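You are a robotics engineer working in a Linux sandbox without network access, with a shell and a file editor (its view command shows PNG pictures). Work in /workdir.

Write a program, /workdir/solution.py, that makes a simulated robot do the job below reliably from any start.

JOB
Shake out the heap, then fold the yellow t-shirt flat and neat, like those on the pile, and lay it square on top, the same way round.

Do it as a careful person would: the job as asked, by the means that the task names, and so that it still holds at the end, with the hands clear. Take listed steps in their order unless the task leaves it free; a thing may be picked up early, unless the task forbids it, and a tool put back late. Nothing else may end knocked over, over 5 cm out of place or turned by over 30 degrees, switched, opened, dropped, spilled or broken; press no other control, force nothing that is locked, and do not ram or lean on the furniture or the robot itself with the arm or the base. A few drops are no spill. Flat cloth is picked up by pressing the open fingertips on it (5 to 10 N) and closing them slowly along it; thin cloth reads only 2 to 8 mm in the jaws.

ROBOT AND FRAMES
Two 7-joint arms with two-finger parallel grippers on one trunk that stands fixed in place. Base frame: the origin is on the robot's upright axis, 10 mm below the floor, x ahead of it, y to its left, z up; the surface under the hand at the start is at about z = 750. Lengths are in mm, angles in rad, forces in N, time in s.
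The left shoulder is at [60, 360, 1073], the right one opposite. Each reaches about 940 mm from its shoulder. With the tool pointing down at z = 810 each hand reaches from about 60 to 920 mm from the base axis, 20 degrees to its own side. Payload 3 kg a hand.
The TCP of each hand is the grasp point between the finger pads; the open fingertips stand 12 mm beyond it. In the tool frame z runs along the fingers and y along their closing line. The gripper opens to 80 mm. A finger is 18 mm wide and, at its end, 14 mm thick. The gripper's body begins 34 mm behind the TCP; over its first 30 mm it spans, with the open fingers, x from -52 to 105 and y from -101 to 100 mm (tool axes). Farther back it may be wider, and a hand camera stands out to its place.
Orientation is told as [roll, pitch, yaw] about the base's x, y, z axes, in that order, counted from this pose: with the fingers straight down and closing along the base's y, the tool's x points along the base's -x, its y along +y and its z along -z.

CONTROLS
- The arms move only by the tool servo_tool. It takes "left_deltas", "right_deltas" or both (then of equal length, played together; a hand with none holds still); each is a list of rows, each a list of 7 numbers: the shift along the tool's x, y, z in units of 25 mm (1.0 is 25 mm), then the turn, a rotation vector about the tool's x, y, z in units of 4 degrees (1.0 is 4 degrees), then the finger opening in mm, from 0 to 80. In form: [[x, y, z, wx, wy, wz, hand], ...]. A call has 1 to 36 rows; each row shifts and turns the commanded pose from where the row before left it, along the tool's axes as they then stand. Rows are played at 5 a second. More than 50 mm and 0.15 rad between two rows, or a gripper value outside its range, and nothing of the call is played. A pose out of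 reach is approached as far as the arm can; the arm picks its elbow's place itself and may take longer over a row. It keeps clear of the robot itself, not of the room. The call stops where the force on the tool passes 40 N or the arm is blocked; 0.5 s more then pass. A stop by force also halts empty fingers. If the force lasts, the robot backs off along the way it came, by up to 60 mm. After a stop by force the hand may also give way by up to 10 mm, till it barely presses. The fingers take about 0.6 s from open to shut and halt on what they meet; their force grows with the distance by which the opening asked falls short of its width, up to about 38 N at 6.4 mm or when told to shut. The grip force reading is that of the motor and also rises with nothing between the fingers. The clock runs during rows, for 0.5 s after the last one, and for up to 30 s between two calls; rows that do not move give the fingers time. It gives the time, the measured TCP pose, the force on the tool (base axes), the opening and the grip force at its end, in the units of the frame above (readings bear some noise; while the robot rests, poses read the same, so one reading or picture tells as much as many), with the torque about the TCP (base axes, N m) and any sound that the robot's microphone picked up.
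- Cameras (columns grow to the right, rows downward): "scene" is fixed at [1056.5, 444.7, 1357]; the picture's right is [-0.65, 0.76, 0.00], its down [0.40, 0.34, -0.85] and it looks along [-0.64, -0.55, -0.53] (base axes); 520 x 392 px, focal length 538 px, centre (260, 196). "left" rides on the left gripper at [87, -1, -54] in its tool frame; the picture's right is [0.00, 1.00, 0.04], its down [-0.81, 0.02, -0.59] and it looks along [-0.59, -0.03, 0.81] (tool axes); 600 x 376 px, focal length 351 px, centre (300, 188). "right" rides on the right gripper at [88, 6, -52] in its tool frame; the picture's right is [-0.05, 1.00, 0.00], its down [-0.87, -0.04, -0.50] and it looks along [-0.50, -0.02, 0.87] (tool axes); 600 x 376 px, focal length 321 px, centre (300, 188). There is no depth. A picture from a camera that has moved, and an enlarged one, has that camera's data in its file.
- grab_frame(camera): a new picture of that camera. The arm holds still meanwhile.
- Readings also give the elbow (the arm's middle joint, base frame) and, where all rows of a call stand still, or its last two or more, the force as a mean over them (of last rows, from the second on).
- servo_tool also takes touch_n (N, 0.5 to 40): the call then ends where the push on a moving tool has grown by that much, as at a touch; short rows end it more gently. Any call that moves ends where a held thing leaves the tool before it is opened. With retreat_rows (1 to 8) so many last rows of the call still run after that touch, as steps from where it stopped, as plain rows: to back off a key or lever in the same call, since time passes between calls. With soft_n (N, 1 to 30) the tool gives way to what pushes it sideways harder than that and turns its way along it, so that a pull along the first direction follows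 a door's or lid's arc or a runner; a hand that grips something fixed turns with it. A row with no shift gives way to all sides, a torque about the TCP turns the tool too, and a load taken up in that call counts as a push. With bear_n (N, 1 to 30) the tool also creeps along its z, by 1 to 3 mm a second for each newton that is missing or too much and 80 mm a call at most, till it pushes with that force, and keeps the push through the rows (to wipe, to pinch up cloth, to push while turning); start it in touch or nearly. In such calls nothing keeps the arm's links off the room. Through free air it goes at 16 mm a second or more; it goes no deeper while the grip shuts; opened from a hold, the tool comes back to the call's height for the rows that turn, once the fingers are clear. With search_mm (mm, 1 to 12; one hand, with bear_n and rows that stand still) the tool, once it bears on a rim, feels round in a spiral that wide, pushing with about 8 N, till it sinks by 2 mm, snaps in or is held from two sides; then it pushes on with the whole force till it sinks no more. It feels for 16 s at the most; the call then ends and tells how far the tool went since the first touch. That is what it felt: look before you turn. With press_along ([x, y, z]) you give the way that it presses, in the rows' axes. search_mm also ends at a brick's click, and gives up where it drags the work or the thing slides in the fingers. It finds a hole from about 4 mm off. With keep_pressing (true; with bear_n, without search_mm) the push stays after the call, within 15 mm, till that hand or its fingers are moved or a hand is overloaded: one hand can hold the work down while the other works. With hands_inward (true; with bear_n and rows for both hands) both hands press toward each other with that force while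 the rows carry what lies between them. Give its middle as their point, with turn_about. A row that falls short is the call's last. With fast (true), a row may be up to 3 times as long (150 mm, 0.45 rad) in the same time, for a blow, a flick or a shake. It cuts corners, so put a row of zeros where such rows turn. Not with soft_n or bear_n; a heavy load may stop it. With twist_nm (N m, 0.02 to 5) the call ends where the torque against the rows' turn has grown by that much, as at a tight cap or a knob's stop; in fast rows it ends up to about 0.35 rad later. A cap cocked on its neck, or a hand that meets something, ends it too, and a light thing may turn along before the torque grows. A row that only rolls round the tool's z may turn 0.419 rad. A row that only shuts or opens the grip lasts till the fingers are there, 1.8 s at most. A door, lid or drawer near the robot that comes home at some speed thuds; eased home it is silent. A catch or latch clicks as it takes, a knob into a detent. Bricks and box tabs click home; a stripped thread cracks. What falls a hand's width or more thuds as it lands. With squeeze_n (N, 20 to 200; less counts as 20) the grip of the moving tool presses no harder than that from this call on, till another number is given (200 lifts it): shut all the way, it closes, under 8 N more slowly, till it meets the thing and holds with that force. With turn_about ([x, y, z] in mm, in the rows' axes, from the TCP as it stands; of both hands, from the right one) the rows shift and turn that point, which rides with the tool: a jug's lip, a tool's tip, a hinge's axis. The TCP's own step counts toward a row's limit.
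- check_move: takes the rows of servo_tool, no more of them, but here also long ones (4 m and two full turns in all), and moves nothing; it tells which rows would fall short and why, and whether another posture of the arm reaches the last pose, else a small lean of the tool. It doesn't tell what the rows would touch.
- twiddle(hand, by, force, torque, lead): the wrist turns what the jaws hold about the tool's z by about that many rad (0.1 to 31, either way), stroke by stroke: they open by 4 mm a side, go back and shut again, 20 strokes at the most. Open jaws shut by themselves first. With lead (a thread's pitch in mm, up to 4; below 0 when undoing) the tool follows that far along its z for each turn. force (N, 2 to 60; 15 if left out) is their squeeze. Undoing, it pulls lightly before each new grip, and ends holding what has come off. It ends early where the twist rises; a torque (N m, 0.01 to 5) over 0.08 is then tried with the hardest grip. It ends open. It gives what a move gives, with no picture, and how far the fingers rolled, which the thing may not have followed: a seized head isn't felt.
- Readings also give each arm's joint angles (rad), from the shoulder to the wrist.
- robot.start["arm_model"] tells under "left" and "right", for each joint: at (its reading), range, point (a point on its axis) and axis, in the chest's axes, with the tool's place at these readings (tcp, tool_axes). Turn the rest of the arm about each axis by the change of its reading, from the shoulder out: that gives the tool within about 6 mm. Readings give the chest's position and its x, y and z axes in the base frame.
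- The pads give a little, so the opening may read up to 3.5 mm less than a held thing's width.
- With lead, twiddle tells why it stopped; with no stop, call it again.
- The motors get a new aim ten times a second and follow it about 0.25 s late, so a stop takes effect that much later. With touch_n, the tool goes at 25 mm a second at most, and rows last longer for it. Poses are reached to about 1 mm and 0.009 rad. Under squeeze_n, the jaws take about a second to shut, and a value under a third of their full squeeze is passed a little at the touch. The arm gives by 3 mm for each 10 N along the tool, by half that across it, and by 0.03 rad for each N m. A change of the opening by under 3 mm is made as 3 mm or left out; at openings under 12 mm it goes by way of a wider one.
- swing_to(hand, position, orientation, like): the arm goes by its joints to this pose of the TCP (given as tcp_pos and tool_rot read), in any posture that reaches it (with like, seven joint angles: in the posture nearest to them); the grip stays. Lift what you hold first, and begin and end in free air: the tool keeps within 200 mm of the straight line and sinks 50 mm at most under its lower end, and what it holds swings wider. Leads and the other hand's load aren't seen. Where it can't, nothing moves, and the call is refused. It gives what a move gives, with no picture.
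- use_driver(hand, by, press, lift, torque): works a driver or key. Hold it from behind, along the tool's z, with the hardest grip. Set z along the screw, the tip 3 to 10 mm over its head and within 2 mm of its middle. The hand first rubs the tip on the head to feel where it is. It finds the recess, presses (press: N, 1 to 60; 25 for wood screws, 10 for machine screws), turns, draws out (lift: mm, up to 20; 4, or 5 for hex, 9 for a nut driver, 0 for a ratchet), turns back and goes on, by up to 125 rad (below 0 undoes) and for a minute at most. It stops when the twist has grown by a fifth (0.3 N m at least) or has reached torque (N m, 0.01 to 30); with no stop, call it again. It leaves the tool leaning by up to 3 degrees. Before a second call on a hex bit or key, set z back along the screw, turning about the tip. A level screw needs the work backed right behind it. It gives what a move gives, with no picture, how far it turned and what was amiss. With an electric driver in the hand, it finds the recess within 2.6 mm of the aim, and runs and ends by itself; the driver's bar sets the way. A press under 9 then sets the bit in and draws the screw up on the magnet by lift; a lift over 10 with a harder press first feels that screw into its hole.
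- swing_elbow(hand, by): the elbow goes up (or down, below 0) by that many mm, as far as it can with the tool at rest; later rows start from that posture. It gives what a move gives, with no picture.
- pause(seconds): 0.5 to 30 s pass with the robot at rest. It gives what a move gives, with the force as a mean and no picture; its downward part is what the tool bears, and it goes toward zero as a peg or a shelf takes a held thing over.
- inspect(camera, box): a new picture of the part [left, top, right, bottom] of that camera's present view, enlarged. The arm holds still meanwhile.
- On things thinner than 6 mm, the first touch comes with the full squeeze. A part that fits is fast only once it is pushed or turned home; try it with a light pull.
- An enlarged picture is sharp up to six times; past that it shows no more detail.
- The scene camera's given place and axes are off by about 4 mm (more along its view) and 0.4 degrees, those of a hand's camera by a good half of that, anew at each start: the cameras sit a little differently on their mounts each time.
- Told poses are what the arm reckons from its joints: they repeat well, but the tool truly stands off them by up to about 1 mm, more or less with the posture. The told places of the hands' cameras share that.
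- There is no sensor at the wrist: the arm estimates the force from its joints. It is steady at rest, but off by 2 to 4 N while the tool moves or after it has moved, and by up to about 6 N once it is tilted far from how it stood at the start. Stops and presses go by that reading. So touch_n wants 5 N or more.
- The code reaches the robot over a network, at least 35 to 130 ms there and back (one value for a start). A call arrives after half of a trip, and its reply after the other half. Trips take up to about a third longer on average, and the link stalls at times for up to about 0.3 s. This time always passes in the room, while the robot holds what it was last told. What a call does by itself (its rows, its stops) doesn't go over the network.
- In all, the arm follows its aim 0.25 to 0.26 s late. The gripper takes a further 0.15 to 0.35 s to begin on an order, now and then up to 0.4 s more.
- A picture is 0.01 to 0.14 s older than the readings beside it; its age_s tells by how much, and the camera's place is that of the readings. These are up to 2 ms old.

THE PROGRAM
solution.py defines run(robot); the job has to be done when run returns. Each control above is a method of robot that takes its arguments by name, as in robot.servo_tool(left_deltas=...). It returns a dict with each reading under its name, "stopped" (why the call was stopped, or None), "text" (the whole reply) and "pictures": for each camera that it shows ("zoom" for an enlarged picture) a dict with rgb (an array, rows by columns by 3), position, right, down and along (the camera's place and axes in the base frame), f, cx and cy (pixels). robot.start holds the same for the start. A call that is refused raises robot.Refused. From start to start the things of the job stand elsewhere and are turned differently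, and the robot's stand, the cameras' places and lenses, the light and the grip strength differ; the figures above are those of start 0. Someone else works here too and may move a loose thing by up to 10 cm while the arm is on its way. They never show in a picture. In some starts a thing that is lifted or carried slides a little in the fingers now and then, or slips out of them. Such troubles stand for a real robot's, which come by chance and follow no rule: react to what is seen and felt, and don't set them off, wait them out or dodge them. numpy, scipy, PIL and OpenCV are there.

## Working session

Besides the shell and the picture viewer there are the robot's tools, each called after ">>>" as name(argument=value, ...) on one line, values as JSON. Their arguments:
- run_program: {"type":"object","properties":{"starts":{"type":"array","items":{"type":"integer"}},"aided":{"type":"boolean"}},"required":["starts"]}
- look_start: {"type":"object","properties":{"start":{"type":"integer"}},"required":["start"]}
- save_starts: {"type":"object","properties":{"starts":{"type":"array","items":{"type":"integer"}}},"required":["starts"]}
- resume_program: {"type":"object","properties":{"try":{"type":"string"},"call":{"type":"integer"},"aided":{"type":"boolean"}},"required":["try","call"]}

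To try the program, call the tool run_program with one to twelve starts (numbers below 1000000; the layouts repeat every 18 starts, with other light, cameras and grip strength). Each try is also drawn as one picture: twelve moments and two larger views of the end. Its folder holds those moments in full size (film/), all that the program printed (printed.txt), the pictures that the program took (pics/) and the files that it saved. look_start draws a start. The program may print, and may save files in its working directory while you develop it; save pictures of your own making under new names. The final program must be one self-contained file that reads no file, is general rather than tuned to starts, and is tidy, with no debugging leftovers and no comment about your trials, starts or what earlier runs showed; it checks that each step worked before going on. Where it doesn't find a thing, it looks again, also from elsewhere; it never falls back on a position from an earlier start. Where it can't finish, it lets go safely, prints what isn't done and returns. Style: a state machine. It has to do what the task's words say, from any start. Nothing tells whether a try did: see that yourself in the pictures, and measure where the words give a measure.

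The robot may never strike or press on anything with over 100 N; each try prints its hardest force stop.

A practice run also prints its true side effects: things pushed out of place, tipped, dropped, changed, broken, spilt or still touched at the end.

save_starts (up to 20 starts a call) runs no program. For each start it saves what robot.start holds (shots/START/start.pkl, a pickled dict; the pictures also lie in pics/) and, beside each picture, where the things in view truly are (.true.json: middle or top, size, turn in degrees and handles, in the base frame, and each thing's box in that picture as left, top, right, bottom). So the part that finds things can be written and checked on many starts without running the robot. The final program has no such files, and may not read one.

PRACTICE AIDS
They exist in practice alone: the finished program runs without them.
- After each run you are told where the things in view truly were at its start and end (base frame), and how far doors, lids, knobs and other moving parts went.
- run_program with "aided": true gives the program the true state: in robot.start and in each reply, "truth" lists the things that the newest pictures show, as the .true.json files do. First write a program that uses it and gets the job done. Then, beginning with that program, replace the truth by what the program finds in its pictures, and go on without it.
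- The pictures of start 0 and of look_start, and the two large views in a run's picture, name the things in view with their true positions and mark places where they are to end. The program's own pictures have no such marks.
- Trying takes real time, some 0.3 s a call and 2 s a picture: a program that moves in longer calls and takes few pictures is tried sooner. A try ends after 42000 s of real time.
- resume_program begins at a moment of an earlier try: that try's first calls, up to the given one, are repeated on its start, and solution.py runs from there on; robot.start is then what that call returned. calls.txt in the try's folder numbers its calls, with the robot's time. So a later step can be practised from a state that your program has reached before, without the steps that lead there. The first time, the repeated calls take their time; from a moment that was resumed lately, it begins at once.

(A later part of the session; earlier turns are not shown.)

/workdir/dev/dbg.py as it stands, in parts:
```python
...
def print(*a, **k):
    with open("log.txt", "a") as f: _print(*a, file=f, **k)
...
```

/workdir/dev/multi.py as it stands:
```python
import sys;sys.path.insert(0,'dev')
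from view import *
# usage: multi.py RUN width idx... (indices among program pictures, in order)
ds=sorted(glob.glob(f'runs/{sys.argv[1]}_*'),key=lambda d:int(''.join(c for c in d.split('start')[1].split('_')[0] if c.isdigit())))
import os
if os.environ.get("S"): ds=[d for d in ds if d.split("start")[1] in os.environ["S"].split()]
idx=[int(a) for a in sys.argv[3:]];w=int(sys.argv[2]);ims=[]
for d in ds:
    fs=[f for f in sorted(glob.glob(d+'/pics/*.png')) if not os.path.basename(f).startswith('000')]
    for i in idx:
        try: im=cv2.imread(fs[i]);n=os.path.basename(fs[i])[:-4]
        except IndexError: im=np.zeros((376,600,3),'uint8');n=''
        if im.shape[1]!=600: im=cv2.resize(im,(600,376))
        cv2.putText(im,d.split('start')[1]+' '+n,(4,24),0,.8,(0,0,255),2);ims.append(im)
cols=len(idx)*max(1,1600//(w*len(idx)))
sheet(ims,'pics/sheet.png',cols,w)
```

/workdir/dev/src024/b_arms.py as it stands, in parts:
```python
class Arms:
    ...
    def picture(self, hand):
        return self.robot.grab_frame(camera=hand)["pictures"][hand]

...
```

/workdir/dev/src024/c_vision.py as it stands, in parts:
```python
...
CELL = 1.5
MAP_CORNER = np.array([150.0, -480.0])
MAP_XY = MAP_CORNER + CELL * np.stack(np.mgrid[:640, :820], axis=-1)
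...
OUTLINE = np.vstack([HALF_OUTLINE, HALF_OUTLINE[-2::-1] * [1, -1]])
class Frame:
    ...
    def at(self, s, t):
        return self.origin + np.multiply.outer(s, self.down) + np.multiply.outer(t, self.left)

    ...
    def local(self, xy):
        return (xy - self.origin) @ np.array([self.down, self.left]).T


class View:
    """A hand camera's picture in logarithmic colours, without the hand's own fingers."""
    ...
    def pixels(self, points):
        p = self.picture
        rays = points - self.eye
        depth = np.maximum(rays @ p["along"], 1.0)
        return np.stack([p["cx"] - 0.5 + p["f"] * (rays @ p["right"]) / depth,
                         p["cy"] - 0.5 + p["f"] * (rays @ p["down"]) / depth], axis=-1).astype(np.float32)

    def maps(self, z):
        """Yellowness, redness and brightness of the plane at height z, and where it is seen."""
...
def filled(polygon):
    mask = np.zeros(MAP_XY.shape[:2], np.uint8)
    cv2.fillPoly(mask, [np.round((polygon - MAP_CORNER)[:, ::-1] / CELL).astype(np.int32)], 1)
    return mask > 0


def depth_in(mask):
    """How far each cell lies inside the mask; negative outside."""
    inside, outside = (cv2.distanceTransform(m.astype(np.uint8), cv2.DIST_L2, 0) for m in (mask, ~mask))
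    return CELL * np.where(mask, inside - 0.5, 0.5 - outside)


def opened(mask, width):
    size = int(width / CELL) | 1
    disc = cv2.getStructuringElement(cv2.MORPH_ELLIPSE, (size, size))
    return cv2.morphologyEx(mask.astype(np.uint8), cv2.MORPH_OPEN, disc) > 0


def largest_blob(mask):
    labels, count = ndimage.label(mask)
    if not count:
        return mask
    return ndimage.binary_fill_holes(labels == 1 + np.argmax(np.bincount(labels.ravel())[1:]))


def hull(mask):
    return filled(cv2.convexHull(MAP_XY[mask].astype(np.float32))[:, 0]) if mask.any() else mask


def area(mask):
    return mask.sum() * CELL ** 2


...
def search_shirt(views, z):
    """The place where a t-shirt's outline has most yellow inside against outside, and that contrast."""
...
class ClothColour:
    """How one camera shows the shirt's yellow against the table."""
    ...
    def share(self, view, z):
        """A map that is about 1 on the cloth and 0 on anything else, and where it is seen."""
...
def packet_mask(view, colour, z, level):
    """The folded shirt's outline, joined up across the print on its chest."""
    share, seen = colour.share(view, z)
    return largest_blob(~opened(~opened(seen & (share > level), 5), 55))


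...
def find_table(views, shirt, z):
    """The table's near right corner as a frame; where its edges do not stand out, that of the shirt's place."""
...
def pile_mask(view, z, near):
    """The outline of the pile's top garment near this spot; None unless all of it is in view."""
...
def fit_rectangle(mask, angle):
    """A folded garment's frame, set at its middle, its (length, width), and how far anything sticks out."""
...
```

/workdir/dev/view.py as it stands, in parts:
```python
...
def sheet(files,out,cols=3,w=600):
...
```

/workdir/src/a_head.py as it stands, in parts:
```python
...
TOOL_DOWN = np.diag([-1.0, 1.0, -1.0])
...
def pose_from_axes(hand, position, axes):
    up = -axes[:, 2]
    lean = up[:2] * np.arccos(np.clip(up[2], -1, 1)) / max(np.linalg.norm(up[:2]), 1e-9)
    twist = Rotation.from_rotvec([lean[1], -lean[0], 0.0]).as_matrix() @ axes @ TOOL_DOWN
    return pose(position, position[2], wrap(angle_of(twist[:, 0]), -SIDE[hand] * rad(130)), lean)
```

>>> run_program(starts=[3600,4214,7781,9115,12342,20011,31460,45033,58804,66621,81112,93428])

```text
start 3600: the program ran to its end; ended at 226 s after 139 calls; force stops 0; side effects: none; picture: runs/025_start3600/film.png
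truly, at the start (base frame, mm): yellow t-shirt middle [601.0, 1.0, 752.0], its own corners (two of the hem, then the upper outer ends) [[742.0, -176.0, 752.0], [812.0, 84.0, 754.0], [571.0, 226.0, 753.0], [462.0, -178.0, 753.0]], the middle of its top edge [446.0, 43.0, 752.0], 100% lying open; folded blue t-shirt middle [628.0, 384.0, 787.0]; folded green t-shirt middle [621.0, 388.0, 767.0]; linen board middle [622.0, 388.0, 754.0], turned 13.0 degrees
truly, at the end (base frame, mm): yellow t-shirt middle [632.0, 367.0, 801.0], its own corners (two of the hem, then the upper outer ends) [[573.0, 446.0, 805.0], [645.0, 467.0, 804.0], [625.0, 374.0, 795.0], [620.0, 362.0, 797.0]], the middle of its top edge [602.0, 440.0, 806.0], 30% lying open; folded blue t-shirt middle [628.0, 384.0, 783.0]; folded green t-shirt middle [621.0, 388.0, 766.0]; linen board middle [622.0, 388.0, 754.0], turned 13.0 degrees
Done: the shirt measures 161 x 170 mm and lies within 17 mm of the pile's edges.

start 4214: the program ran to its end; ended at 188 s after 117 calls; force stops 0; side effects: none; picture: runs/025_start4214/film.png
truly, at the start (base frame, mm): yellow t-shirt middle [678.0, 6.0, 750.0], its own corners (two of the hem, then the upper outer ends) [[892.0, -68.0, 750.0], [811.0, 189.0, 752.0], [531.0, 179.0, 751.0], [657.0, -219.0, 751.0]], the middle of its top edge [524.0, -42.0, 749.0], 100% lying open; folded blue t-shirt middle [619.0, 399.0, 784.0]; folded green t-shirt middle [619.0, 390.0, 765.0]; linen board middle [619.0, 391.0, 752.0], turned 132.0 degrees
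truly, at the end (base frame, mm): yellow t-shirt middle [622.0, 399.0, 797.0], its own corners (two of the hem, then the upper outer ends) [[586.0, 334.0, 794.0], [550.0, 385.0, 794.0], [619.0, 356.0, 799.0], [585.0, 396.0, 792.0]], the middle of its top edge [572.0, 349.0, 788.0], 30% lying open; folded blue t-shirt middle [619.0, 399.0, 779.0]; folded green t-shirt middle [619.0, 390.0, 764.0]; linen board middle [619.0, 391.0, 752.0], turned 132.0 degrees
Done: the shirt measures 164 x 161 mm and lies within 7 mm of the pile's edges.

start 7781: the program ran to its end; ended at 173 s after 119 calls; force stops 1, the hardest at 42 N; side effects: none; picture: runs/025_start7781/film.png
truly, at the start (base frame, mm): yellow t-shirt middle [619.0, 15.0, 749.0], its own corners (two of the hem, then the upper outer ends) [[783.0, -142.0, 749.0], [817.0, 125.0, 751.0], [559.0, 234.0, 750.0], [506.0, -181.0, 750.0]], the middle of its top edge [460.0, 36.0, 749.0], 100% lying open; folded blue t-shirt middle [664.0, 372.0, 784.0]; folded green t-shirt middle [656.0, 371.0, 764.0]; linen board middle [656.0, 372.0, 751.0], turned 48.0 degrees
truly, at the end (base frame, mm): yellow t-shirt middle [534.0, -5.0, 761.0], its own corners (two of the hem, then the upper outer ends) [[464.0, -31.0, 757.0], [471.0, 25.0, 757.0], [505.0, -17.0, 760.0], [514.0, 1.0, 751.0]], the middle of its top edge [447.0, -16.0, 753.0], 29% lying open
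Not done: the shirt is not folded on the pile. This step failed: Carry the packet by its collar and hem, and lay it on the pile, fold first. (4 tries to carry the shirt to the pile failed)

start 9115: the program ran to its end; ended at 197 s after 116 calls; force stops 0; side effects: none; picture: runs/025_start9115/film.png
truly, at the start (base frame, mm): yellow t-shirt middle [651.0, 13.0, 746.0], its own corners (two of the hem, then the upper outer ends) [[833.0, -122.0, 745.0], [833.0, 147.0, 748.0], [563.0, 222.0, 746.0], [563.0, -196.0, 746.0]], the middle of its top edge [490.0, 13.0, 745.0], 100% lying open; folded blue t-shirt middle [673.0, 436.0, 780.0]; folded green t-shirt middle [665.0, 436.0, 761.0]; linen board middle [666.0, 436.0, 747.0], turned 44.0 degrees
truly, at the end (base frame, mm): yellow t-shirt middle [674.0, 434.0, 795.0], its own corners (two of the hem, then the upper outer ends) [[614.0, 472.0, 795.0], [667.0, 514.0, 791.0], [643.0, 442.0, 798.0], [678.0, 439.0, 788.0]], the middle of its top edge [618.0, 495.0, 791.0], 30% lying open; folded blue t-shirt middle [674.0, 436.0, 776.0]; folded green t-shirt middle [665.0, 436.0, 760.0]; linen board middle [666.0, 436.0, 747.0], turned 44.0 degrees
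Done: the shirt measures 170 x 164 mm and lies within 11 mm of the pile's edges.

start 12342: the program ran to its end; ended at 187 s after 117 calls; force stops 0; side effects: none; picture: runs/025_start12342/film.png
truly, at the start (base frame, mm): yellow t-shirt middle [576.0, 35.0, 737.0], its own corners (two of the hem, then the upper outer ends) [[758.0, -100.0, 737.0], [758.0, 170.0, 739.0], [488.0, 244.0, 737.0], [489.0, -175.0, 738.0]], the middle of its top edge [415.0, 34.0, 736.0], 100% lying open; folded blue t-shirt middle [579.0, 411.0, 771.0]; folded green t-shirt middle [574.0, 404.0, 752.0]; linen board middle [574.0, 405.0, 738.0], turned 90.0 degrees
truly, at the end (base frame, mm): yellow t-shirt middle [579.0, 411.0, 782.0], its own corners (two of the hem, then the upper outer ends) [[509.0, 384.0, 780.0], [512.0, 448.0, 782.0], [554.0, 373.0, 784.0], [553.0, 427.0, 784.0]], the middle of its top edge [495.0, 416.0, 781.0], 28% lying open; folded blue t-shirt middle [579.0, 411.0, 764.0]; folded green t-shirt middle [574.0, 404.0, 750.0]; linen board middle [574.0, 405.0, 738.0], turned 90.0 degrees
Done: the shirt measures 162 x 150 mm and lies within 11 mm of the pile's edges.

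start 20011: the program ran to its end; ended at 208 s after 128 calls; force stops 0; side effects: none; picture: runs/025_start20011/film.png
truly, at the start (base frame, mm): yellow t-shirt middle [536.0, 26.0, 742.0], its own corners (two of the hem, then the upper outer ends) [[674.0, -154.0, 742.0], [749.0, 105.0, 745.0], [510.0, 251.0, 743.0], [394.0, -150.0, 743.0]], the middle of its top edge [382.0, 71.0, 742.0], 100% lying open; folded blue t-shirt middle [593.0, 429.0, 777.0]; folded green t-shirt middle [587.0, 423.0, 757.0]; linen board middle [588.0, 424.0, 744.0], turned 84.0 degrees
truly, at the end (base frame, mm): yellow t-shirt middle [602.0, 428.0, 789.0], its own corners (two of the hem, then the upper outer ends) [[530.0, 421.0, 782.0], [536.0, 473.0, 789.0], [580.0, 385.0, 792.0], [579.0, 471.0, 787.0]], the middle of its top edge [530.0, 440.0, 782.0], 26% lying open; folded blue t-shirt middle [594.0, 429.0, 770.0]; folded green t-shirt middle [587.0, 423.0, 756.0]; linen board middle [588.0, 424.0, 744.0], turned 84.0 degrees
Done: the shirt measures 160 x 146 mm and lies within 10 mm of the pile's edges.

start 31460: the program ran to its end; ended at 203 s after 117 calls; force stops 0; side effects: none; picture: runs/025_start31460/film.png
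truly, at the start (base frame, mm): yellow t-shirt middle [508.0, 17.0, 744.0], its own corners (two of the hem, then the upper outer ends) [[651.0, -159.0, 743.0], [718.0, 102.0, 746.0], [475.0, 241.0, 744.0], [371.0, -164.0, 744.0]], the middle of its top edge [352.0, 57.0, 743.0], 100% lying open; folded blue t-shirt middle [580.0, 445.0, 778.0]; folded green t-shirt middle [576.0, 438.0, 759.0]; linen board middle [576.0, 439.0, 745.0], turned 105.0 degrees
truly, at the end (base frame, mm): yellow t-shirt middle [587.0, 444.0, 790.0], its own corners (two of the hem, then the upper outer ends) [[523.0, 400.0, 790.0], [517.0, 460.0, 791.0], [557.0, 413.0, 795.0], [577.0, 445.0, 783.0]], the middle of its top edge [512.0, 426.0, 785.0], 29% lying open; folded blue t-shirt middle [580.0, 446.0, 772.0]; folded green t-shirt middle [576.0, 438.0, 757.0]; linen board middle [576.0, 439.0, 745.0], turned 105.0 degrees
Done: the shirt measures 165 x 163 mm and lies within 7 mm of the pile's edges.

start 45033: the program ran to its end; ended at 221 s after 139 calls; force stops 0; side effects: none; picture: runs/025_start45033/film.png
truly, at the start (base frame, mm): yellow t-shirt middle [531.0, 7.0, 741.0], its own corners (two of the hem, then the upper outer ends) [[691.0, -152.0, 741.0], [731.0, 114.0, 743.0], [475.0, 227.0, 742.0], [414.0, -186.0, 742.0]], the middle of its top edge [372.0, 31.0, 740.0], 100% lying open; folded blue t-shirt middle [630.0, 332.0, 775.0]; folded green t-shirt middle [625.0, 326.0, 756.0]; linen board middle [625.0, 327.0, 743.0], turned 87.0 degrees
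truly, at the end (base frame, mm): yellow t-shirt middle [631.0, 330.0, 788.0], its own corners (two of the hem, then the upper outer ends) [[565.0, 298.0, 789.0], [574.0, 382.0, 781.0], [598.0, 303.0, 791.0], [601.0, 360.0, 786.0]], the middle of its top edge [558.0, 335.0, 781.0], 30% lying open; folded blue t-shirt middle [631.0, 332.0, 769.0]; folded green t-shirt middle [625.0, 326.0, 754.0]; linen board middle [625.0, 327.0, 743.0], turned 87.0 degrees
Done: the shirt measures 174 x 166 mm and lies within 7 mm of the pile's edges.

start 58804: the program ran to its end; ended at 193 s after 124 calls; force stops 0; side effects: none; picture: runs/025_start58804/film.png
truly, at the start (base frame, mm): yellow t-shirt middle [564.0, 2.0, 740.0], its own corners (two of the hem, then the upper outer ends) [[765.0, -102.0, 740.0], [722.0, 164.0, 742.0], [444.0, 194.0, 741.0], [511.0, -219.0, 741.0]], the middle of its top edge [405.0, -24.0, 739.0], 100% lying open; folded blue t-shirt middle [530.0, 425.0, 774.0]; folded green t-shirt middle [522.0, 421.0, 755.0]; linen board middle [523.0, 421.0, 742.0], turned 72.0 degrees
truly, at the end (base frame, mm): yellow t-shirt middle [546.0, 414.0, 787.0], its own corners (two of the hem, then the upper outer ends) [[472.0, 428.0, 786.0], [489.0, 467.0, 787.0], [560.0, 395.0, 779.0], [508.0, 386.0, 782.0]], the middle of its top edge [476.0, 439.0, 790.0], 25% lying open; folded blue t-shirt middle [530.0, 425.0, 769.0]; folded green t-shirt middle [522.0, 420.0, 753.0]; linen board middle [523.0, 421.0, 742.0], turned 72.0 degrees
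Not done: the shirt is on the pile, but not square: its edges are up to 25 mm off those of the pile, and cloth sticks out by 6 mm.

start 66621: the program ran to its end; ended at 191 s after 117 calls; force stops 0; side effects: none; picture: runs/025_start66621/film.png
truly, at the start (base frame, mm): yellow t-shirt middle [556.0, 27.0, 734.0], its own corners (two of the hem, then the upper outer ends) [[769.0, -51.0, 734.0], [692.0, 208.0, 736.0], [413.0, 203.0, 735.0], [531.0, -198.0, 735.0]], the middle of its top edge [402.0, -19.0, 733.0], 100% lying open; folded blue t-shirt middle [505.0, 402.0, 768.0]; folded green t-shirt middle [504.0, 394.0, 749.0]; linen board middle [503.0, 395.0, 736.0], turned 119.0 degrees
truly, at the end (base frame, mm): yellow t-shirt middle [514.0, 406.0, 781.0], its own corners (two of the hem, then the upper outer ends) [[458.0, 352.0, 782.0], [428.0, 408.0, 781.0], [489.0, 359.0, 786.0], [517.0, 405.0, 775.0]], the middle of its top edge [444.0, 368.0, 780.0], 29% lying open; folded blue t-shirt middle [505.0, 403.0, 763.0]; folded green t-shirt middle [503.0, 394.0, 747.0]; linen board middle [503.0, 395.0, 736.0], turned 119.0 degrees
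Done: the shirt measures 162 x 165 mm and lies within 9 mm of the pile's edges.

start 81112: the program ran to its end; ended at 194 s after 117 calls; force stops 0; side effects: none; picture: runs/025_start81112/film.png
truly, at the start (base frame, mm): yellow t-shirt middle [632.0, 7.0, 739.0], its own corners (two of the hem, then the upper outer ends) [[850.0, -56.0, 739.0], [756.0, 196.0, 741.0], [477.0, 172.0, 740.0], [622.0, -220.0, 740.0]], the middle of its top edge [481.0, -49.0, 738.0], 100% lying open; folded blue t-shirt middle [488.0, 354.0, 773.0]; folded green t-shirt middle [485.0, 346.0, 754.0]; linen board middle [485.0, 347.0, 741.0], turned 108.0 degrees; roller bracket middle [504.0, 265.0, 609.0], turned 69.0 degrees
truly, at the end (base frame, mm): yellow t-shirt middle [505.0, 360.0, 788.0], its own corners (two of the hem, then the upper outer ends) [[433.0, 306.0, 791.0], [408.0, 385.0, 791.0], [505.0, 337.0, 788.0], [545.0, 355.0, 784.0]], the middle of its top edge [432.0, 330.0, 784.0], 28% lying open; folded blue t-shirt middle [489.0, 354.0, 769.0]; folded green t-shirt middle [485.0, 346.0, 753.0]; linen board middle [485.0, 347.0, 741.0], turned 108.0 degrees; roller bracket middle [504.0, 265.0, 609.0], turned 69.0 degrees
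Done: the shirt measures 195 x 162 mm and lies within 20 mm of the pile's edges.

start 93428: the program ran to its end; ended at 202 s after 125 calls; force stops 0; side effects: none; picture: runs/025_start93428/film.png
truly, at the start (base frame, mm): yellow t-shirt middle [662.0, 51.0, 750.0], its own corners (two of the hem, then the upper outer ends) [[864.0, -52.0, 749.0], [820.0, 213.0, 752.0], [543.0, 241.0, 755.0], [611.0, -170.0, 751.0]], the middle of its top edge [504.0, 24.0, 749.0], 100% lying open; folded blue t-shirt middle [582.0, 400.0, 784.0]; folded green t-shirt middle [583.0, 391.0, 765.0]; linen board middle [582.0, 392.0, 751.0], turned 134.0 degrees
truly, at the end (base frame, mm): yellow t-shirt middle [590.0, 410.0, 799.0], its own corners (two of the hem, then the upper outer ends) [[563.0, 341.0, 797.0], [532.0, 388.0, 796.0], [586.0, 390.0, 803.0], [587.0, 367.0, 796.0]], the middle of its top edge [547.0, 358.0, 791.0], 27% lying open; folded blue t-shirt middle [582.0, 401.0, 780.0]; folded green t-shirt middle [583.0, 392.0, 764.0]; linen board middle [582.0, 392.0, 751.0], turned 134.0 degrees
Done: the shirt measures 167 x 148 mm and lies within 18 mm of the pile's edges.
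```

```bash
cd /workdir && cp -r src dev/src025 && python3 dev/multi.py 025 400 -1; ls runs/025_start7781 runs/025_start7781/pics | tr '\n' ' ' | cut -c1-1500; echo; sed -n 68,120p runs/025_start7781/calls.txt | cut -c1-170
```

```text
runs/025_start7781: calls.txt film film.png pics printed.txt solution.py  runs/025_start7781/pics: 000_left.json 000_left.png 000_right.json 000_right.png 000_scene.json 000_scene.png 003_left.json 003_left.png 004_right.json 004_right.png 015_left.json 015_left.png 016_right.json 016_right.png 020_left.json 020_left.png 023_left.json 023_left.png 024_right.json 024_right.png 027_left.json 027_left.png 028_right.json 028_right.png 039_left.json 039_left.png 041_right.json 041_right.png 043_left.json 043_left.png 044_right.json 044_right.png 051_left.json 051_left.png 052_right.json 052_right.png 054_left.json 054_left.png 055_right.json 055_right.png 066_left.json 066_left.png 067_right.json 067_right.png 069_right.json 069_right.png 070_left.json 070_left.png 080_left.json 080_left.png 081_right.json 081_right.png 084_left.json 084_left.png 085_right.json 085_right.png 094_left.json 094_left.png 095_right.json 095_right.png 099_left.json 099_left.png 102_left.json 102_left.png 107_left.json 107_left.png 108_right.json 108_right.png 112_left.json 112_left.png 115_left.json 115_left.png 120_left.json 120_left.png 121_right.json 121_right.png 124_left.json 124_left.png 127_left.json 127_left.png 132_left.json 132_left.png 133_right.json 133_right.png 136_left.json 136_left.png 140_left.json 140_left.png 

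68 102.9 s grab_frame
69 103.0 s grab_frame
70 105.0 s servo_tool
71 110.0 s servo_tool
72 114.1 s servo_tool
73 116.6 s servo_tool
74 118.7 s servo_tool
75 121.3 s servo_tool
76 121.4 s grab_frame
77 121.5 s grab_frame
78 123.4 s servo_tool
79 125.6 s servo_tool
80 125.7 s grab_frame
81 126.7 s servo_tool
82 128.5 s servo_tool
83 128.6 s grab_frame
84 131.2 s servo_tool
85 132.4 s servo_tool
86 134.2 s servo_tool
87 134.3 s grab_frame
88 134.3 s grab_frame
89 136.2 s servo_tool
90 138.4 s servo_tool
91 138.5 s grab_frame
92 139.5 s servo_tool
93 141.1 s servo_tool
94 141.2 s grab_frame
95 143.1 s servo_tool
96 145.0 s servo_tool
97 147.0 s servo_tool
98 147.1 s grab_frame
99 147.2 s grab_frame
100 149.8 s servo_tool
101 151.2 s servo_tool
102 151.2 s grab_frame
103 152.2 s servo_tool
104 154.6 s servo_tool
105 154.7 s grab_frame
106 157.1 s servo_tool
107 158.4 s servo_tool
108 160.9 s servo_tool
109 161.0 s grab_frame
110 161.1 s grab_frame
111 163.0 s servo_tool
112 164.4 s servo_tool
113 164.5 s grab_frame
114 165.6 s servo_tool
115 168.0 s servo_tool
116 168.1 s grab_frame
117 170.5 s servo_tool
118 171.8 s servo_tool
119 173.2 s servo_tool
```

View /workdir/pics/sheet.png

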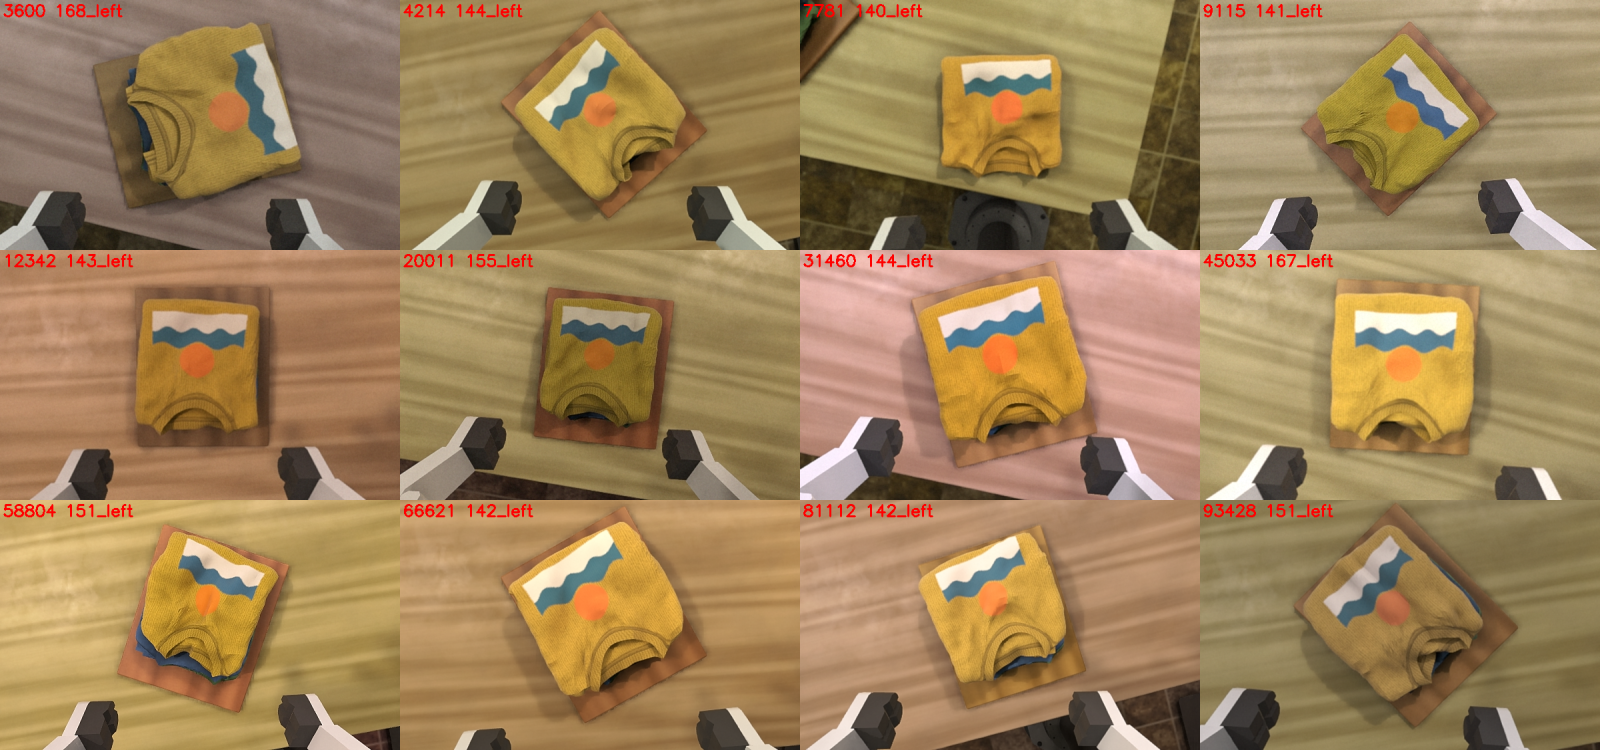

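```bash
cd /workdir && cat runs/025_start7781/pics/102_left.json; echo; python3 - <<'E'
import sys;sys.path.insert(0,'dev')
from view import *
d='runs/025_start7781/pics/'
ims=[]
for n in '015_left 016_right 020_left 039_left 041_right 094_left 095_right 099_left 102_left'.split():
    im=cv2.imread(d+n+'.png');cv2.putText(im,n,(4,24),0,.8,(0,0,255),2);ims.append(im)
sheet(ims,'pics/sheet.png',3,500)
E
sed -n 1,68p runs/025_start7781/calls.txt | awk '{printf "%s:%s:%s ",$1,$2,substr($4,1,5)}'; ls dev
```

```text
{"position": [525.3, -3.5, 1085.2], "right": [0.001, -1.0, -0.0036], "down": [-0.9989, -0.0012, 0.0476], "along": [-0.0476, 0.0035, -0.9989], "f": 344.6, "cx": 300.0, "cy": 188.0, "age_s": 0.08}
1:1.3:servo 2:4.1:servo 3:4.2:grab_ 4:4.3:grab_ 5:5.5:servo 6:8.1:servo 7:10.9:servo 8:12.1:servo 9:13.7:servo 10:15.6:servo 11:17.6:servo 12:17.7:grab_ 13:17.8:grab_ 14:20.4:servo 15:22.6:servo 16:22.7:grab_ 17:24.5:servo 18:27.0:servo 19:27.1:grab_ 20:27.2:grab_ 21:30.5:servo 22:30.6:grab_ 23:30.7:grab_ 24:32.7:servo 25:34.7:servo 26:37.1:servo 27:38.7:servo 28:43.1:servo 29:45.3:servo 30:46.3:servo 31:48.1:servo 32:48.1:grab_ 33:48.3:grab_ 34:51.5:servo 35:51.8:grab_ 36:52.0:grab_ 37:53.5:servo 38:56.0:servo 39:58.4:servo 40:60.6:servo 41:60.7:grab_ 42:60.8:grab_ 43:64.0:servo 44:64.1:grab_ 45:64.3:grab_ 46:65.5:servo 47:67.7:servo 48:71.3:servo 49:73.8:servo 50:74.6:servo 51:76.8:servo 52:79.2:servo 53:79.3:grab_ 54:79.4:grab_ 55:82.1:servo 56:82.2:grab_ 57:82.4:grab_ 58:83.7:servo 59:85.6:servo 60:88.4:servo 61:94.7:servo 62:95.5:servo 63:97.7:servo 64:99.2:servo 65:99.3:grab_ 66:99.5:grab_ 67:102.8:servo 68:102.9:grab_ base.py
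build.sh
common.py
dbg.py
e1.py
e2.py
e3.py
e4.py
hem.py
ids.py
land.py
lay.py
mkids.py
mkres.py
mock.py
mock2.py
multi.py
off.py
res.sh
sep.py
side.py
src014
src016
src018
src019
src021
src022
src023
src024
src025
t1.py
t10.py
t11.py
t12.py
t13.py
t14.py
t2.py
t3.py
t4.py
t5.py
t6.py
t7.py
t8.py
t9.py
tail.py
tops.py
var.py
view.py
```

View /workdir/pics/sheet.png

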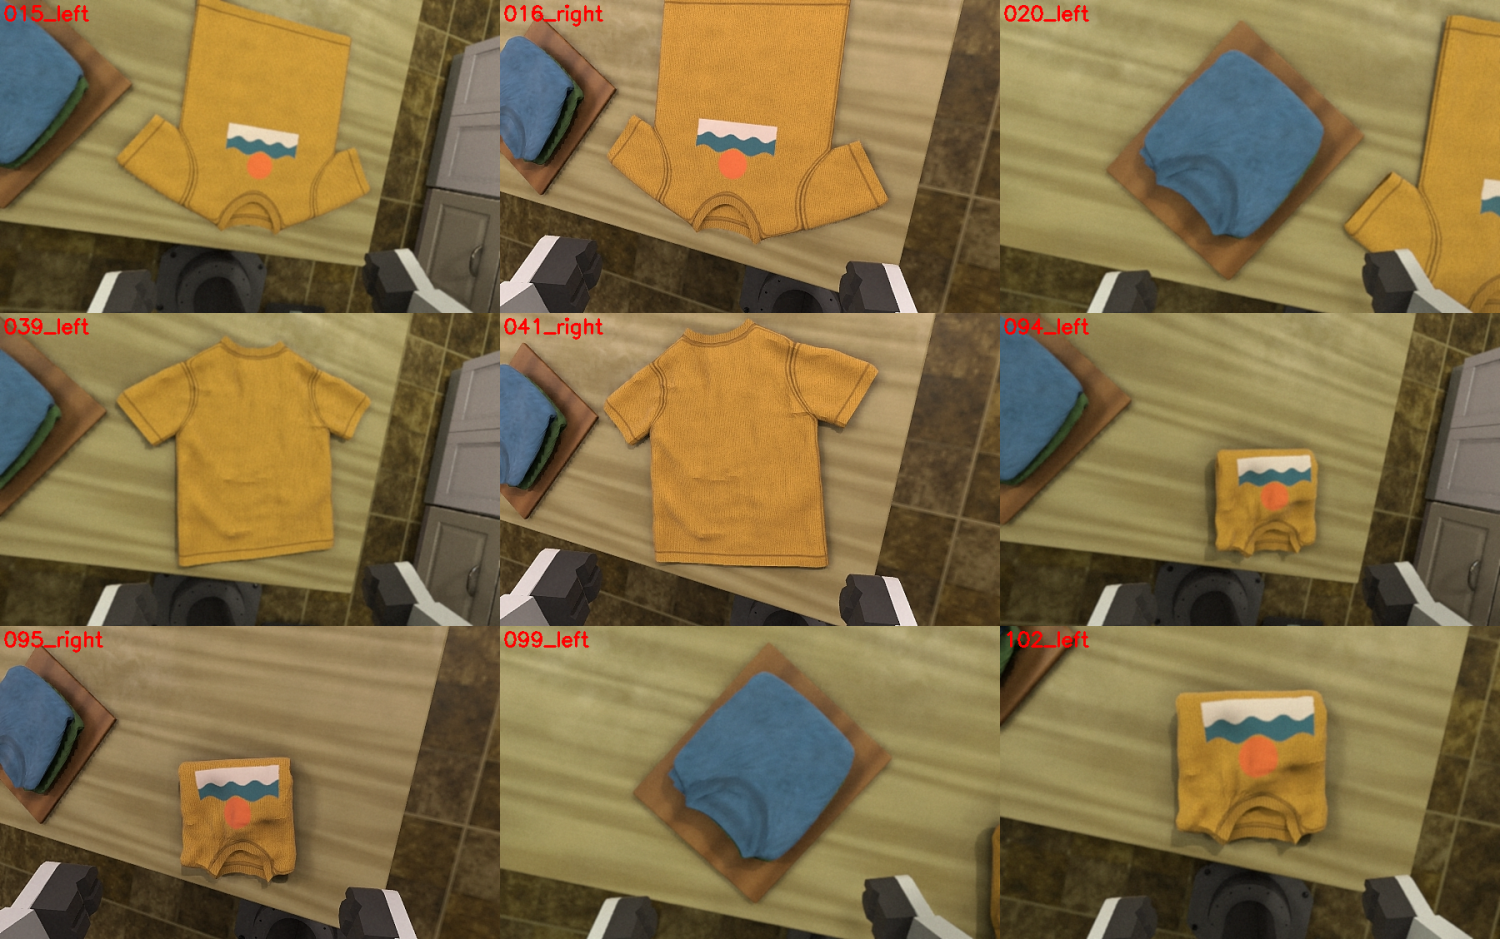

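```bash
cd /workdir && cat > dev/rp.py <<'E'
import sys,os,glob,json,cv2,numpy as np
sys.path.insert(0,'/workdir/dev')
from view import sheet
G={};exec(compile(''.join(open(f).read() for f in sorted(glob.glob(os.environ.get('SRC','/workdir/src')+'/*.py'))),'sol','exec'),G)
globals().update({k:v for k,v in G.items() if not k.startswith('__')})
OFF={'left':np.array([87,-1,-54.]),'right':np.array([88,6,-52.])}
def meta(f): return {k:np.array(v) for k,v in json.load(open(f[:-4]+'.json')).items()}
def load(f,opening=80):
    hand='left' if 'left' in os.path.basename(f) else 'right'
    p=meta(f);p['rgb']=cv2.imread(f)[...,::-1]
    p0=meta(os.path.dirname(f)+f'/000_{hand}.png')
    M=TOOL_DOWN.T@np.array([p0[k] for k in('right','down','along')]).T
    A=np.array([p[k] for k in('right','down','along')]).T@M.T
    v=View(p,pose_from_axes(hand,p['position']-A@OFF[hand],A),opening);v.hand=hand;v.name=os.path.basename(f)[:-4]
    return v
def files(d): return [f for f in sorted(glob.glob(d+'/pics/*.png')) if not os.path.basename(f).startswith('000')]
def ortho(v,z):
    px=v.pixels(np.dstack([MAP_XY,np.full(MAP_XY.shape[:2],z)]))
    return cv2.remap(np.ascontiguousarray(v.picture['rgb'][...,::-1]),px,None,1)
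def crop(im,xy,r=170):
    c=((np.array(xy)-MAP_CORNER)/CELL).astype(int);n=int(r/CELL)
    im=np.pad(im,((n,n),(n,n))+((0,0),)*(im.ndim-2))
    return np.ascontiguousarray(im[c[0]:c[0]+2*n,c[1]:c[1]+2*n][::-1,::-1])
def grey(f): return cv2.cvtColor(np.clip(f*255,0,255).astype('uint8'),cv2.COLOR_GRAY2BGR)
def outline(im,m,col=(255,0,0)):
    im=im.copy();cv2.drawContours(im,cv2.findContours(m.astype('uint8'),cv2.RETR_LIST,cv2.CHAIN_APPROX_NONE)[0],-1,col,1);return im
E
python3 - <<'E'
import sys;sys.path.insert(0,'dev')
from rp import *
d='runs/025_start7781/pics/';z=747
V={h:load(d+n+'.png') for h,n in(('left','015_left'),('right','016_right'))}
sh,_=search_shirt(V,z);C={h:ClothColour(v,sh,z) for h,v in V.items()}
print([(c.cloth,c.table) for c in C.values()])
v=load(d+'102_left.png');s,seen=C['left'].share(v,z+15);m=packet_mask(v,C['left'],z+15,.55)
print(fit_rectangle(hull(m),0)[1:])
y,r,b,_=v.maps(z+15)
xy=(530,0)
sheet([crop(i,xy) for i in (outline(ortho(v,z+15),m),grey(s),grey((y-C['left'].table[0])/(C['left'].cloth[0]-C['left'].table[0])*.6+.2),grey((r-C['left'].cloth[1])*2.5+.5))],'pics/sheet.png',4,400)
E
```

```text
[((np.float32(1.0521712), np.float32(0.27090073)), (np.float32(0.5031537), np.float32(0.08930206))), ((np.float32(0.95792556), np.float32(0.3363049)), (np.float32(0.45577154), np.float32(0.14986515)))]
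(array([164.80818728, 314.30102827]), np.float64(69.65037792921066))
```

View /workdir/pics/sheet.png

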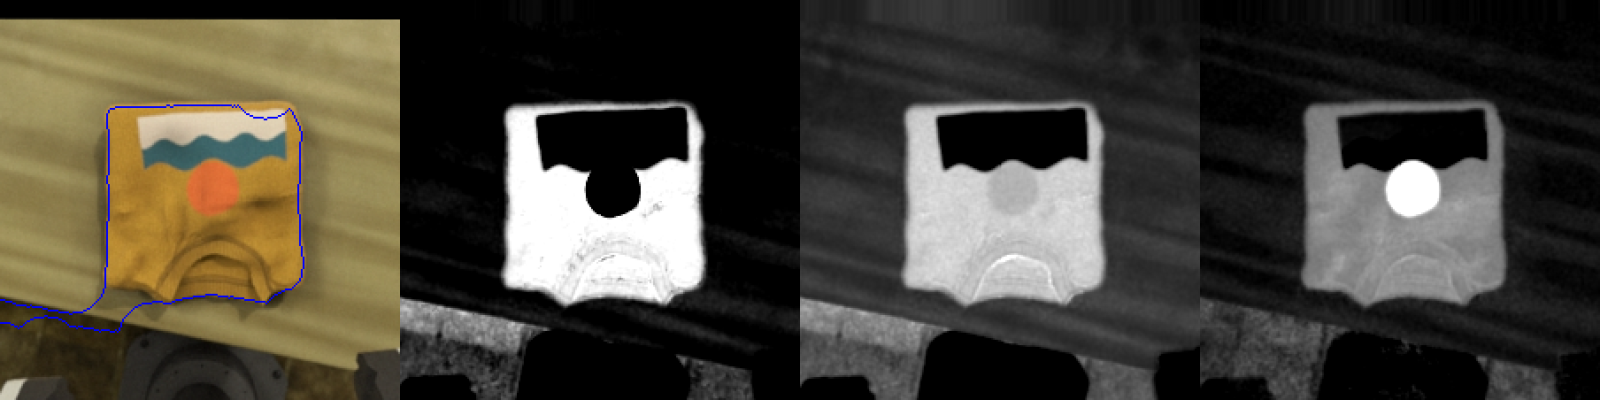

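```bash
cd /workdir && cat >> dev/rp.py <<'E'
def setup(d):
    fs=files(d);a,b=load(fs[2]),load(fs[3]);V={a.hand:a,b.hand:b};z=V['left'].eye[2]-450
    sh,_=search_shirt(V,z);C={h:ClothColour(v,sh,z) for h,v in V.items()}
    return fs,V,z,sh,C,find_table(V,sh,z)
def closeups(fs,z): return [f for f in fs if 'left' in f and abs(meta(f)['position'][2]-z-340)<6 and meta(f)['along'][2]<-.99]
def rundirs(*rs): return [d for r in rs for d in sorted(glob.glob(f'/workdir/runs/{r}_start*'),key=lambda d:int(d.split('start')[1].split('_')[0]))]
E
python3 - <<'E'
import sys;sys.path.insert(0,'dev')
from rp import *
done=set()
print('start | floor: share p50 p95 p99.5, area>.55, bright p50 p99 (of share>.4) | cloth bright p0.5 p5, share p5 | table share p99.9 | board share p50 p97 bright p50 p97')
for d in rundirs('025','024','023','022','021'):
    n=d.split('start')[1]
    if n in done: continue
    done.add(n)
    try: fs,V,z,sh,C,cor=setup(d)
    except Exception as e: print(n,'err',e);continue
    cu=closeups(fs,z);v0=load(cu[0]);pk=[f for f in cu if meta(f)['position'][1]<200]
    if not pk: continue
    v=load(pk[0]);s,seen=C['left'].share(v,z);y,r,b,_=v.maps(z)
    loc=cor.local(MAP_XY).min(axis=-1);fl=seen&(loc<-6)
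    cl=largest_blob(opened(seen&(s>.7)&(loc>0),5));dp=depth_in(hull(cl));fl&=dp<-40;cl&=s>.3;ref=np.median(b[cl])
    f4=fl&(s>.4);P=lambda a,*q:np.percentile(a,q).round(2).tolist() if a.size else '-'
    s0,seen0=C['left'].share(v0,z+36);y0,r0,b0,_=v0.maps(z+36);pm=pile_mask(v0,z+36,v0.eye[:2]);dd=depth_in(pm);bd=seen0&(dd<-3)&(dd>-14)
    print(n,'|',P(s[fl].astype(float),50,95,99.5),int(area(opened(fl&(s>.55),5))),P((b[f4]-ref).astype(float),50,99),'|',P((b[cl]-ref).astype(float),.5,5),P(s[cl].astype(float),5),'|',P(s[seen&(loc>5)&(dp<-45)&(dp>-100)].astype(float),99.9),'|',P(s0[bd].astype(float),50,97))
E
```

```text
start | floor: share p50 p95 p99.5, area>.55, bright p50 p99 (of share>.4) | cloth bright p0.5 p5, share p5 | table share p99.9 | board share p50 p97 bright p50 p97
3600 | [0.3, 0.41, 0.45] 0 [-0.53, -0.31] | [-0.89, -0.46] [0.85] | [0.13] | [0.44, 0.6]
4214 | [0.0, 0.01, 0.11] 0 - | [-0.88, -0.44] [0.77] | [0.23] | [0.0, 0.0]
7781 | [0.23, 0.57, 0.68] 2751 [-0.91, -0.32] | [-0.55, -0.32] [0.82] | [0.14] | [0.0, 0.0]
9115 | [0.0, 0.0, 0.0] 0 - | [-1.18, -0.5] [0.73] | [0.09] | [0.0, 0.0]
12342 | [0.0, 0.0, 0.05] 0 - | [-0.96, -0.56] [0.59] | [0.08] | [0.0, 0.1]Traceback (most recent call last):
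  File "<stdin>", line 17, in <module>
  File "sol", line 332, in depth_in
TypeError: bad operand type for unary ~: 'NoneType'
```

```bash
cd /workdir && cat > dev/fl.py <<'E'
import sys;sys.path.insert(0,'dev')
from rp import *
done=set()
for d in rundirs('025','024','023','022','021'):
    n=d.split('start')[1]
    if n in done: continue
    done.add(n)
    try: fs,V,z,sh,C,cor=setup(d)
    except Exception as e: print(n,'err',e);continue
    cu=closeups(fs,z);pk=[f for f in cu if meta(f)['position'][1]<200]
    if not pk: continue
    v0=load(cu[cu.index(pk[0])-1])
    v=load(pk[0]);s,seen=C['left'].share(v,z);y,r,b,_=v.maps(z)
    loc=cor.local(MAP_XY).min(axis=-1);fl=seen&(loc<-6)
    cl=largest_blob(opened(seen&(s>.7)&(loc>0),5));dp=depth_in(hull(cl));fl&=dp<-40;cl&=s>.3;ref=np.median(b[cl])
    f4=fl&(s>.4);P=lambda a,*q:np.percentile(a.astype(float),q).round(2).tolist() if a.size else '-'
    s0,seen0=C['left'].share(v0,z+36);pm=pile_mask(v0,z+36,v0.eye[:2]);dd=depth_in(pm) if pm is not None else 0*s0;bd=seen0&(dd<-3)&(dd>-14)
    sv=[]
    for h in V:
        s1,se=C[h].share(V[h],z);sv.append(P(s1[se&(loc<-6)&(loc>-60)&(depth_in(filled(sh.at(*OUTLINE.T)))<-20)],99))
    print(n,'floor',P(s[fl],50,99.5),P(b[f4]-ref,50,99),'survey',sv,'| cloth',P(s[cl],5,25),'| table',P(s[seen&(loc>5)&(dp<-45)&(dp>-100)],99.9),'| board',P(s0[bd],50,97))
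E
python3 dev/fl.py | tr -d '[],'
```

```text
3600 floor 0.3 0.45 -0.53 -0.31 survey 0.4 0.38 | cloth 0.85 0.96 | table 0.13 | board 0.44 0.6
4214 floor 0.0 0.11 - survey 0.02 0.0 | cloth 0.77 0.91 | table 0.23 | board 0.0 0.0
7781 floor 0.23 0.68 -0.91 -0.32 survey 0.68 0.62 | cloth 0.82 0.95 | table 0.14 | board 0.0 0.0
9115 floor 0.0 0.0 - survey 0.0 0.0 | cloth 0.73 0.91 | table 0.09 | board 0.0 0.0
12342 floor 0.0 0.05 - survey 0.02 0.06 | cloth 0.59 0.82 | table 0.08 | board 0.0 0.1
20011 floor 0.0 0.0 - survey 0.0 0.0 | cloth 0.79 0.92 | table 0.14 | board 0.0 0.0
31460 floor 0.2 0.45 -0.63 -0.52 survey 0.42 0.4 | cloth 0.75 0.93 | table 0.06 | board 0.17 0.27
45033 floor 0.0 0.0 - survey 0.0 0.0 | cloth 0.77 0.94 | table 0.12 | board 0.0 0.05
58804 floor 0.0 0.0 - survey 0.0 0.0 | cloth 0.79 0.94 | table 0.17 | board 0.0 0.0
66621 floor 0.0 0.0 - survey 0.0 0.0 | cloth 0.74 0.93 | table 0.16 | board 0.0 0.0
81112 floor 0.0 0.08 - survey 0.06 0.06 | cloth 0.8 0.96 | table 0.11 | board 0.44 0.57
93428 floor 0.0 0.0 - survey 0.0 0.0 | cloth 0.73 0.88 | table 0.34 | board 0.0 0.03
0 floor 0.26 0.5 -0.9 -0.32 survey 0.42 0.45 | cloth 0.82 0.96 | table 0.06 | board 0.28 0.48
2 floor 0.0 0.18 - survey 0.13 0.2 | cloth 0.82 0.96 | table 0.06 | board 0.0 0.33
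3 floor 0.0 0.02 - survey 0.0 0.0 | cloth 0.75 0.93 | table 0.1 | board 0.0 0.08
4 floor 0.0 0.0 - survey 0.0 0.0 | cloth 0.79 0.95 | table 0.45 | board 0.26 0.81
6 floor 0.0 0.06 - survey 0.01 0.04 | cloth 0.81 0.96 | table 0.06 | board 0.0 0.0
7 floor 0.15 0.53 -0.58 -0.23 survey 0.48 0.51 | cloth 0.71 0.92 | table 0.09 | board 0.0 0.17
8 floor 0.0 0.0 - survey 0.0 0.0 | cloth 0.67 0.9 | table 0.04 | board 0.0 0.0
10 floor 0.0 0.0 - survey 0.0 0.0 | cloth 0.82 0.96 | table 0.23 | board 0.0 0.0
12 floor 0.19 0.57 -0.57 -0.2 survey 0.53 0.49 | cloth 0.8 0.97 | table 0.03 | board 0.1 0.15
16 floor 0.0 0.0 - survey 0.0 0.01 | cloth 0.79 0.94 | table 0.05 | board 0.0 0.15
17 floor 0.08 0.25 - survey 0.2 0.25 | cloth 0.79 0.94 | table 0.06 | board 0.0 0.08
101 floor 0.0 0.0 - survey 0.0 0.0 | cloth 0.79 0.93 | table 0.2 | board 0.0 0.0
1 floor 0.0 0.05 - survey 0.04 0.01 | cloth 0.75 0.92 | table 0.04 | board 0.35 0.56
9 floor 0.13 0.34 -0.81 -0.75 survey 0.28 0.27 | cloth 0.75 0.92 | table 0.05 | board 0.39 0.55
11 floor 0.0 0.0 - survey 0.0 0.0 | cloth 0.77 0.93 | table 0.11 | board 0.0 0.0
137 floor 0.14 0.28 - survey 0.31 0.31 | cloth 0.79 0.92 | table 0.03 | board 0.41 0.61
```

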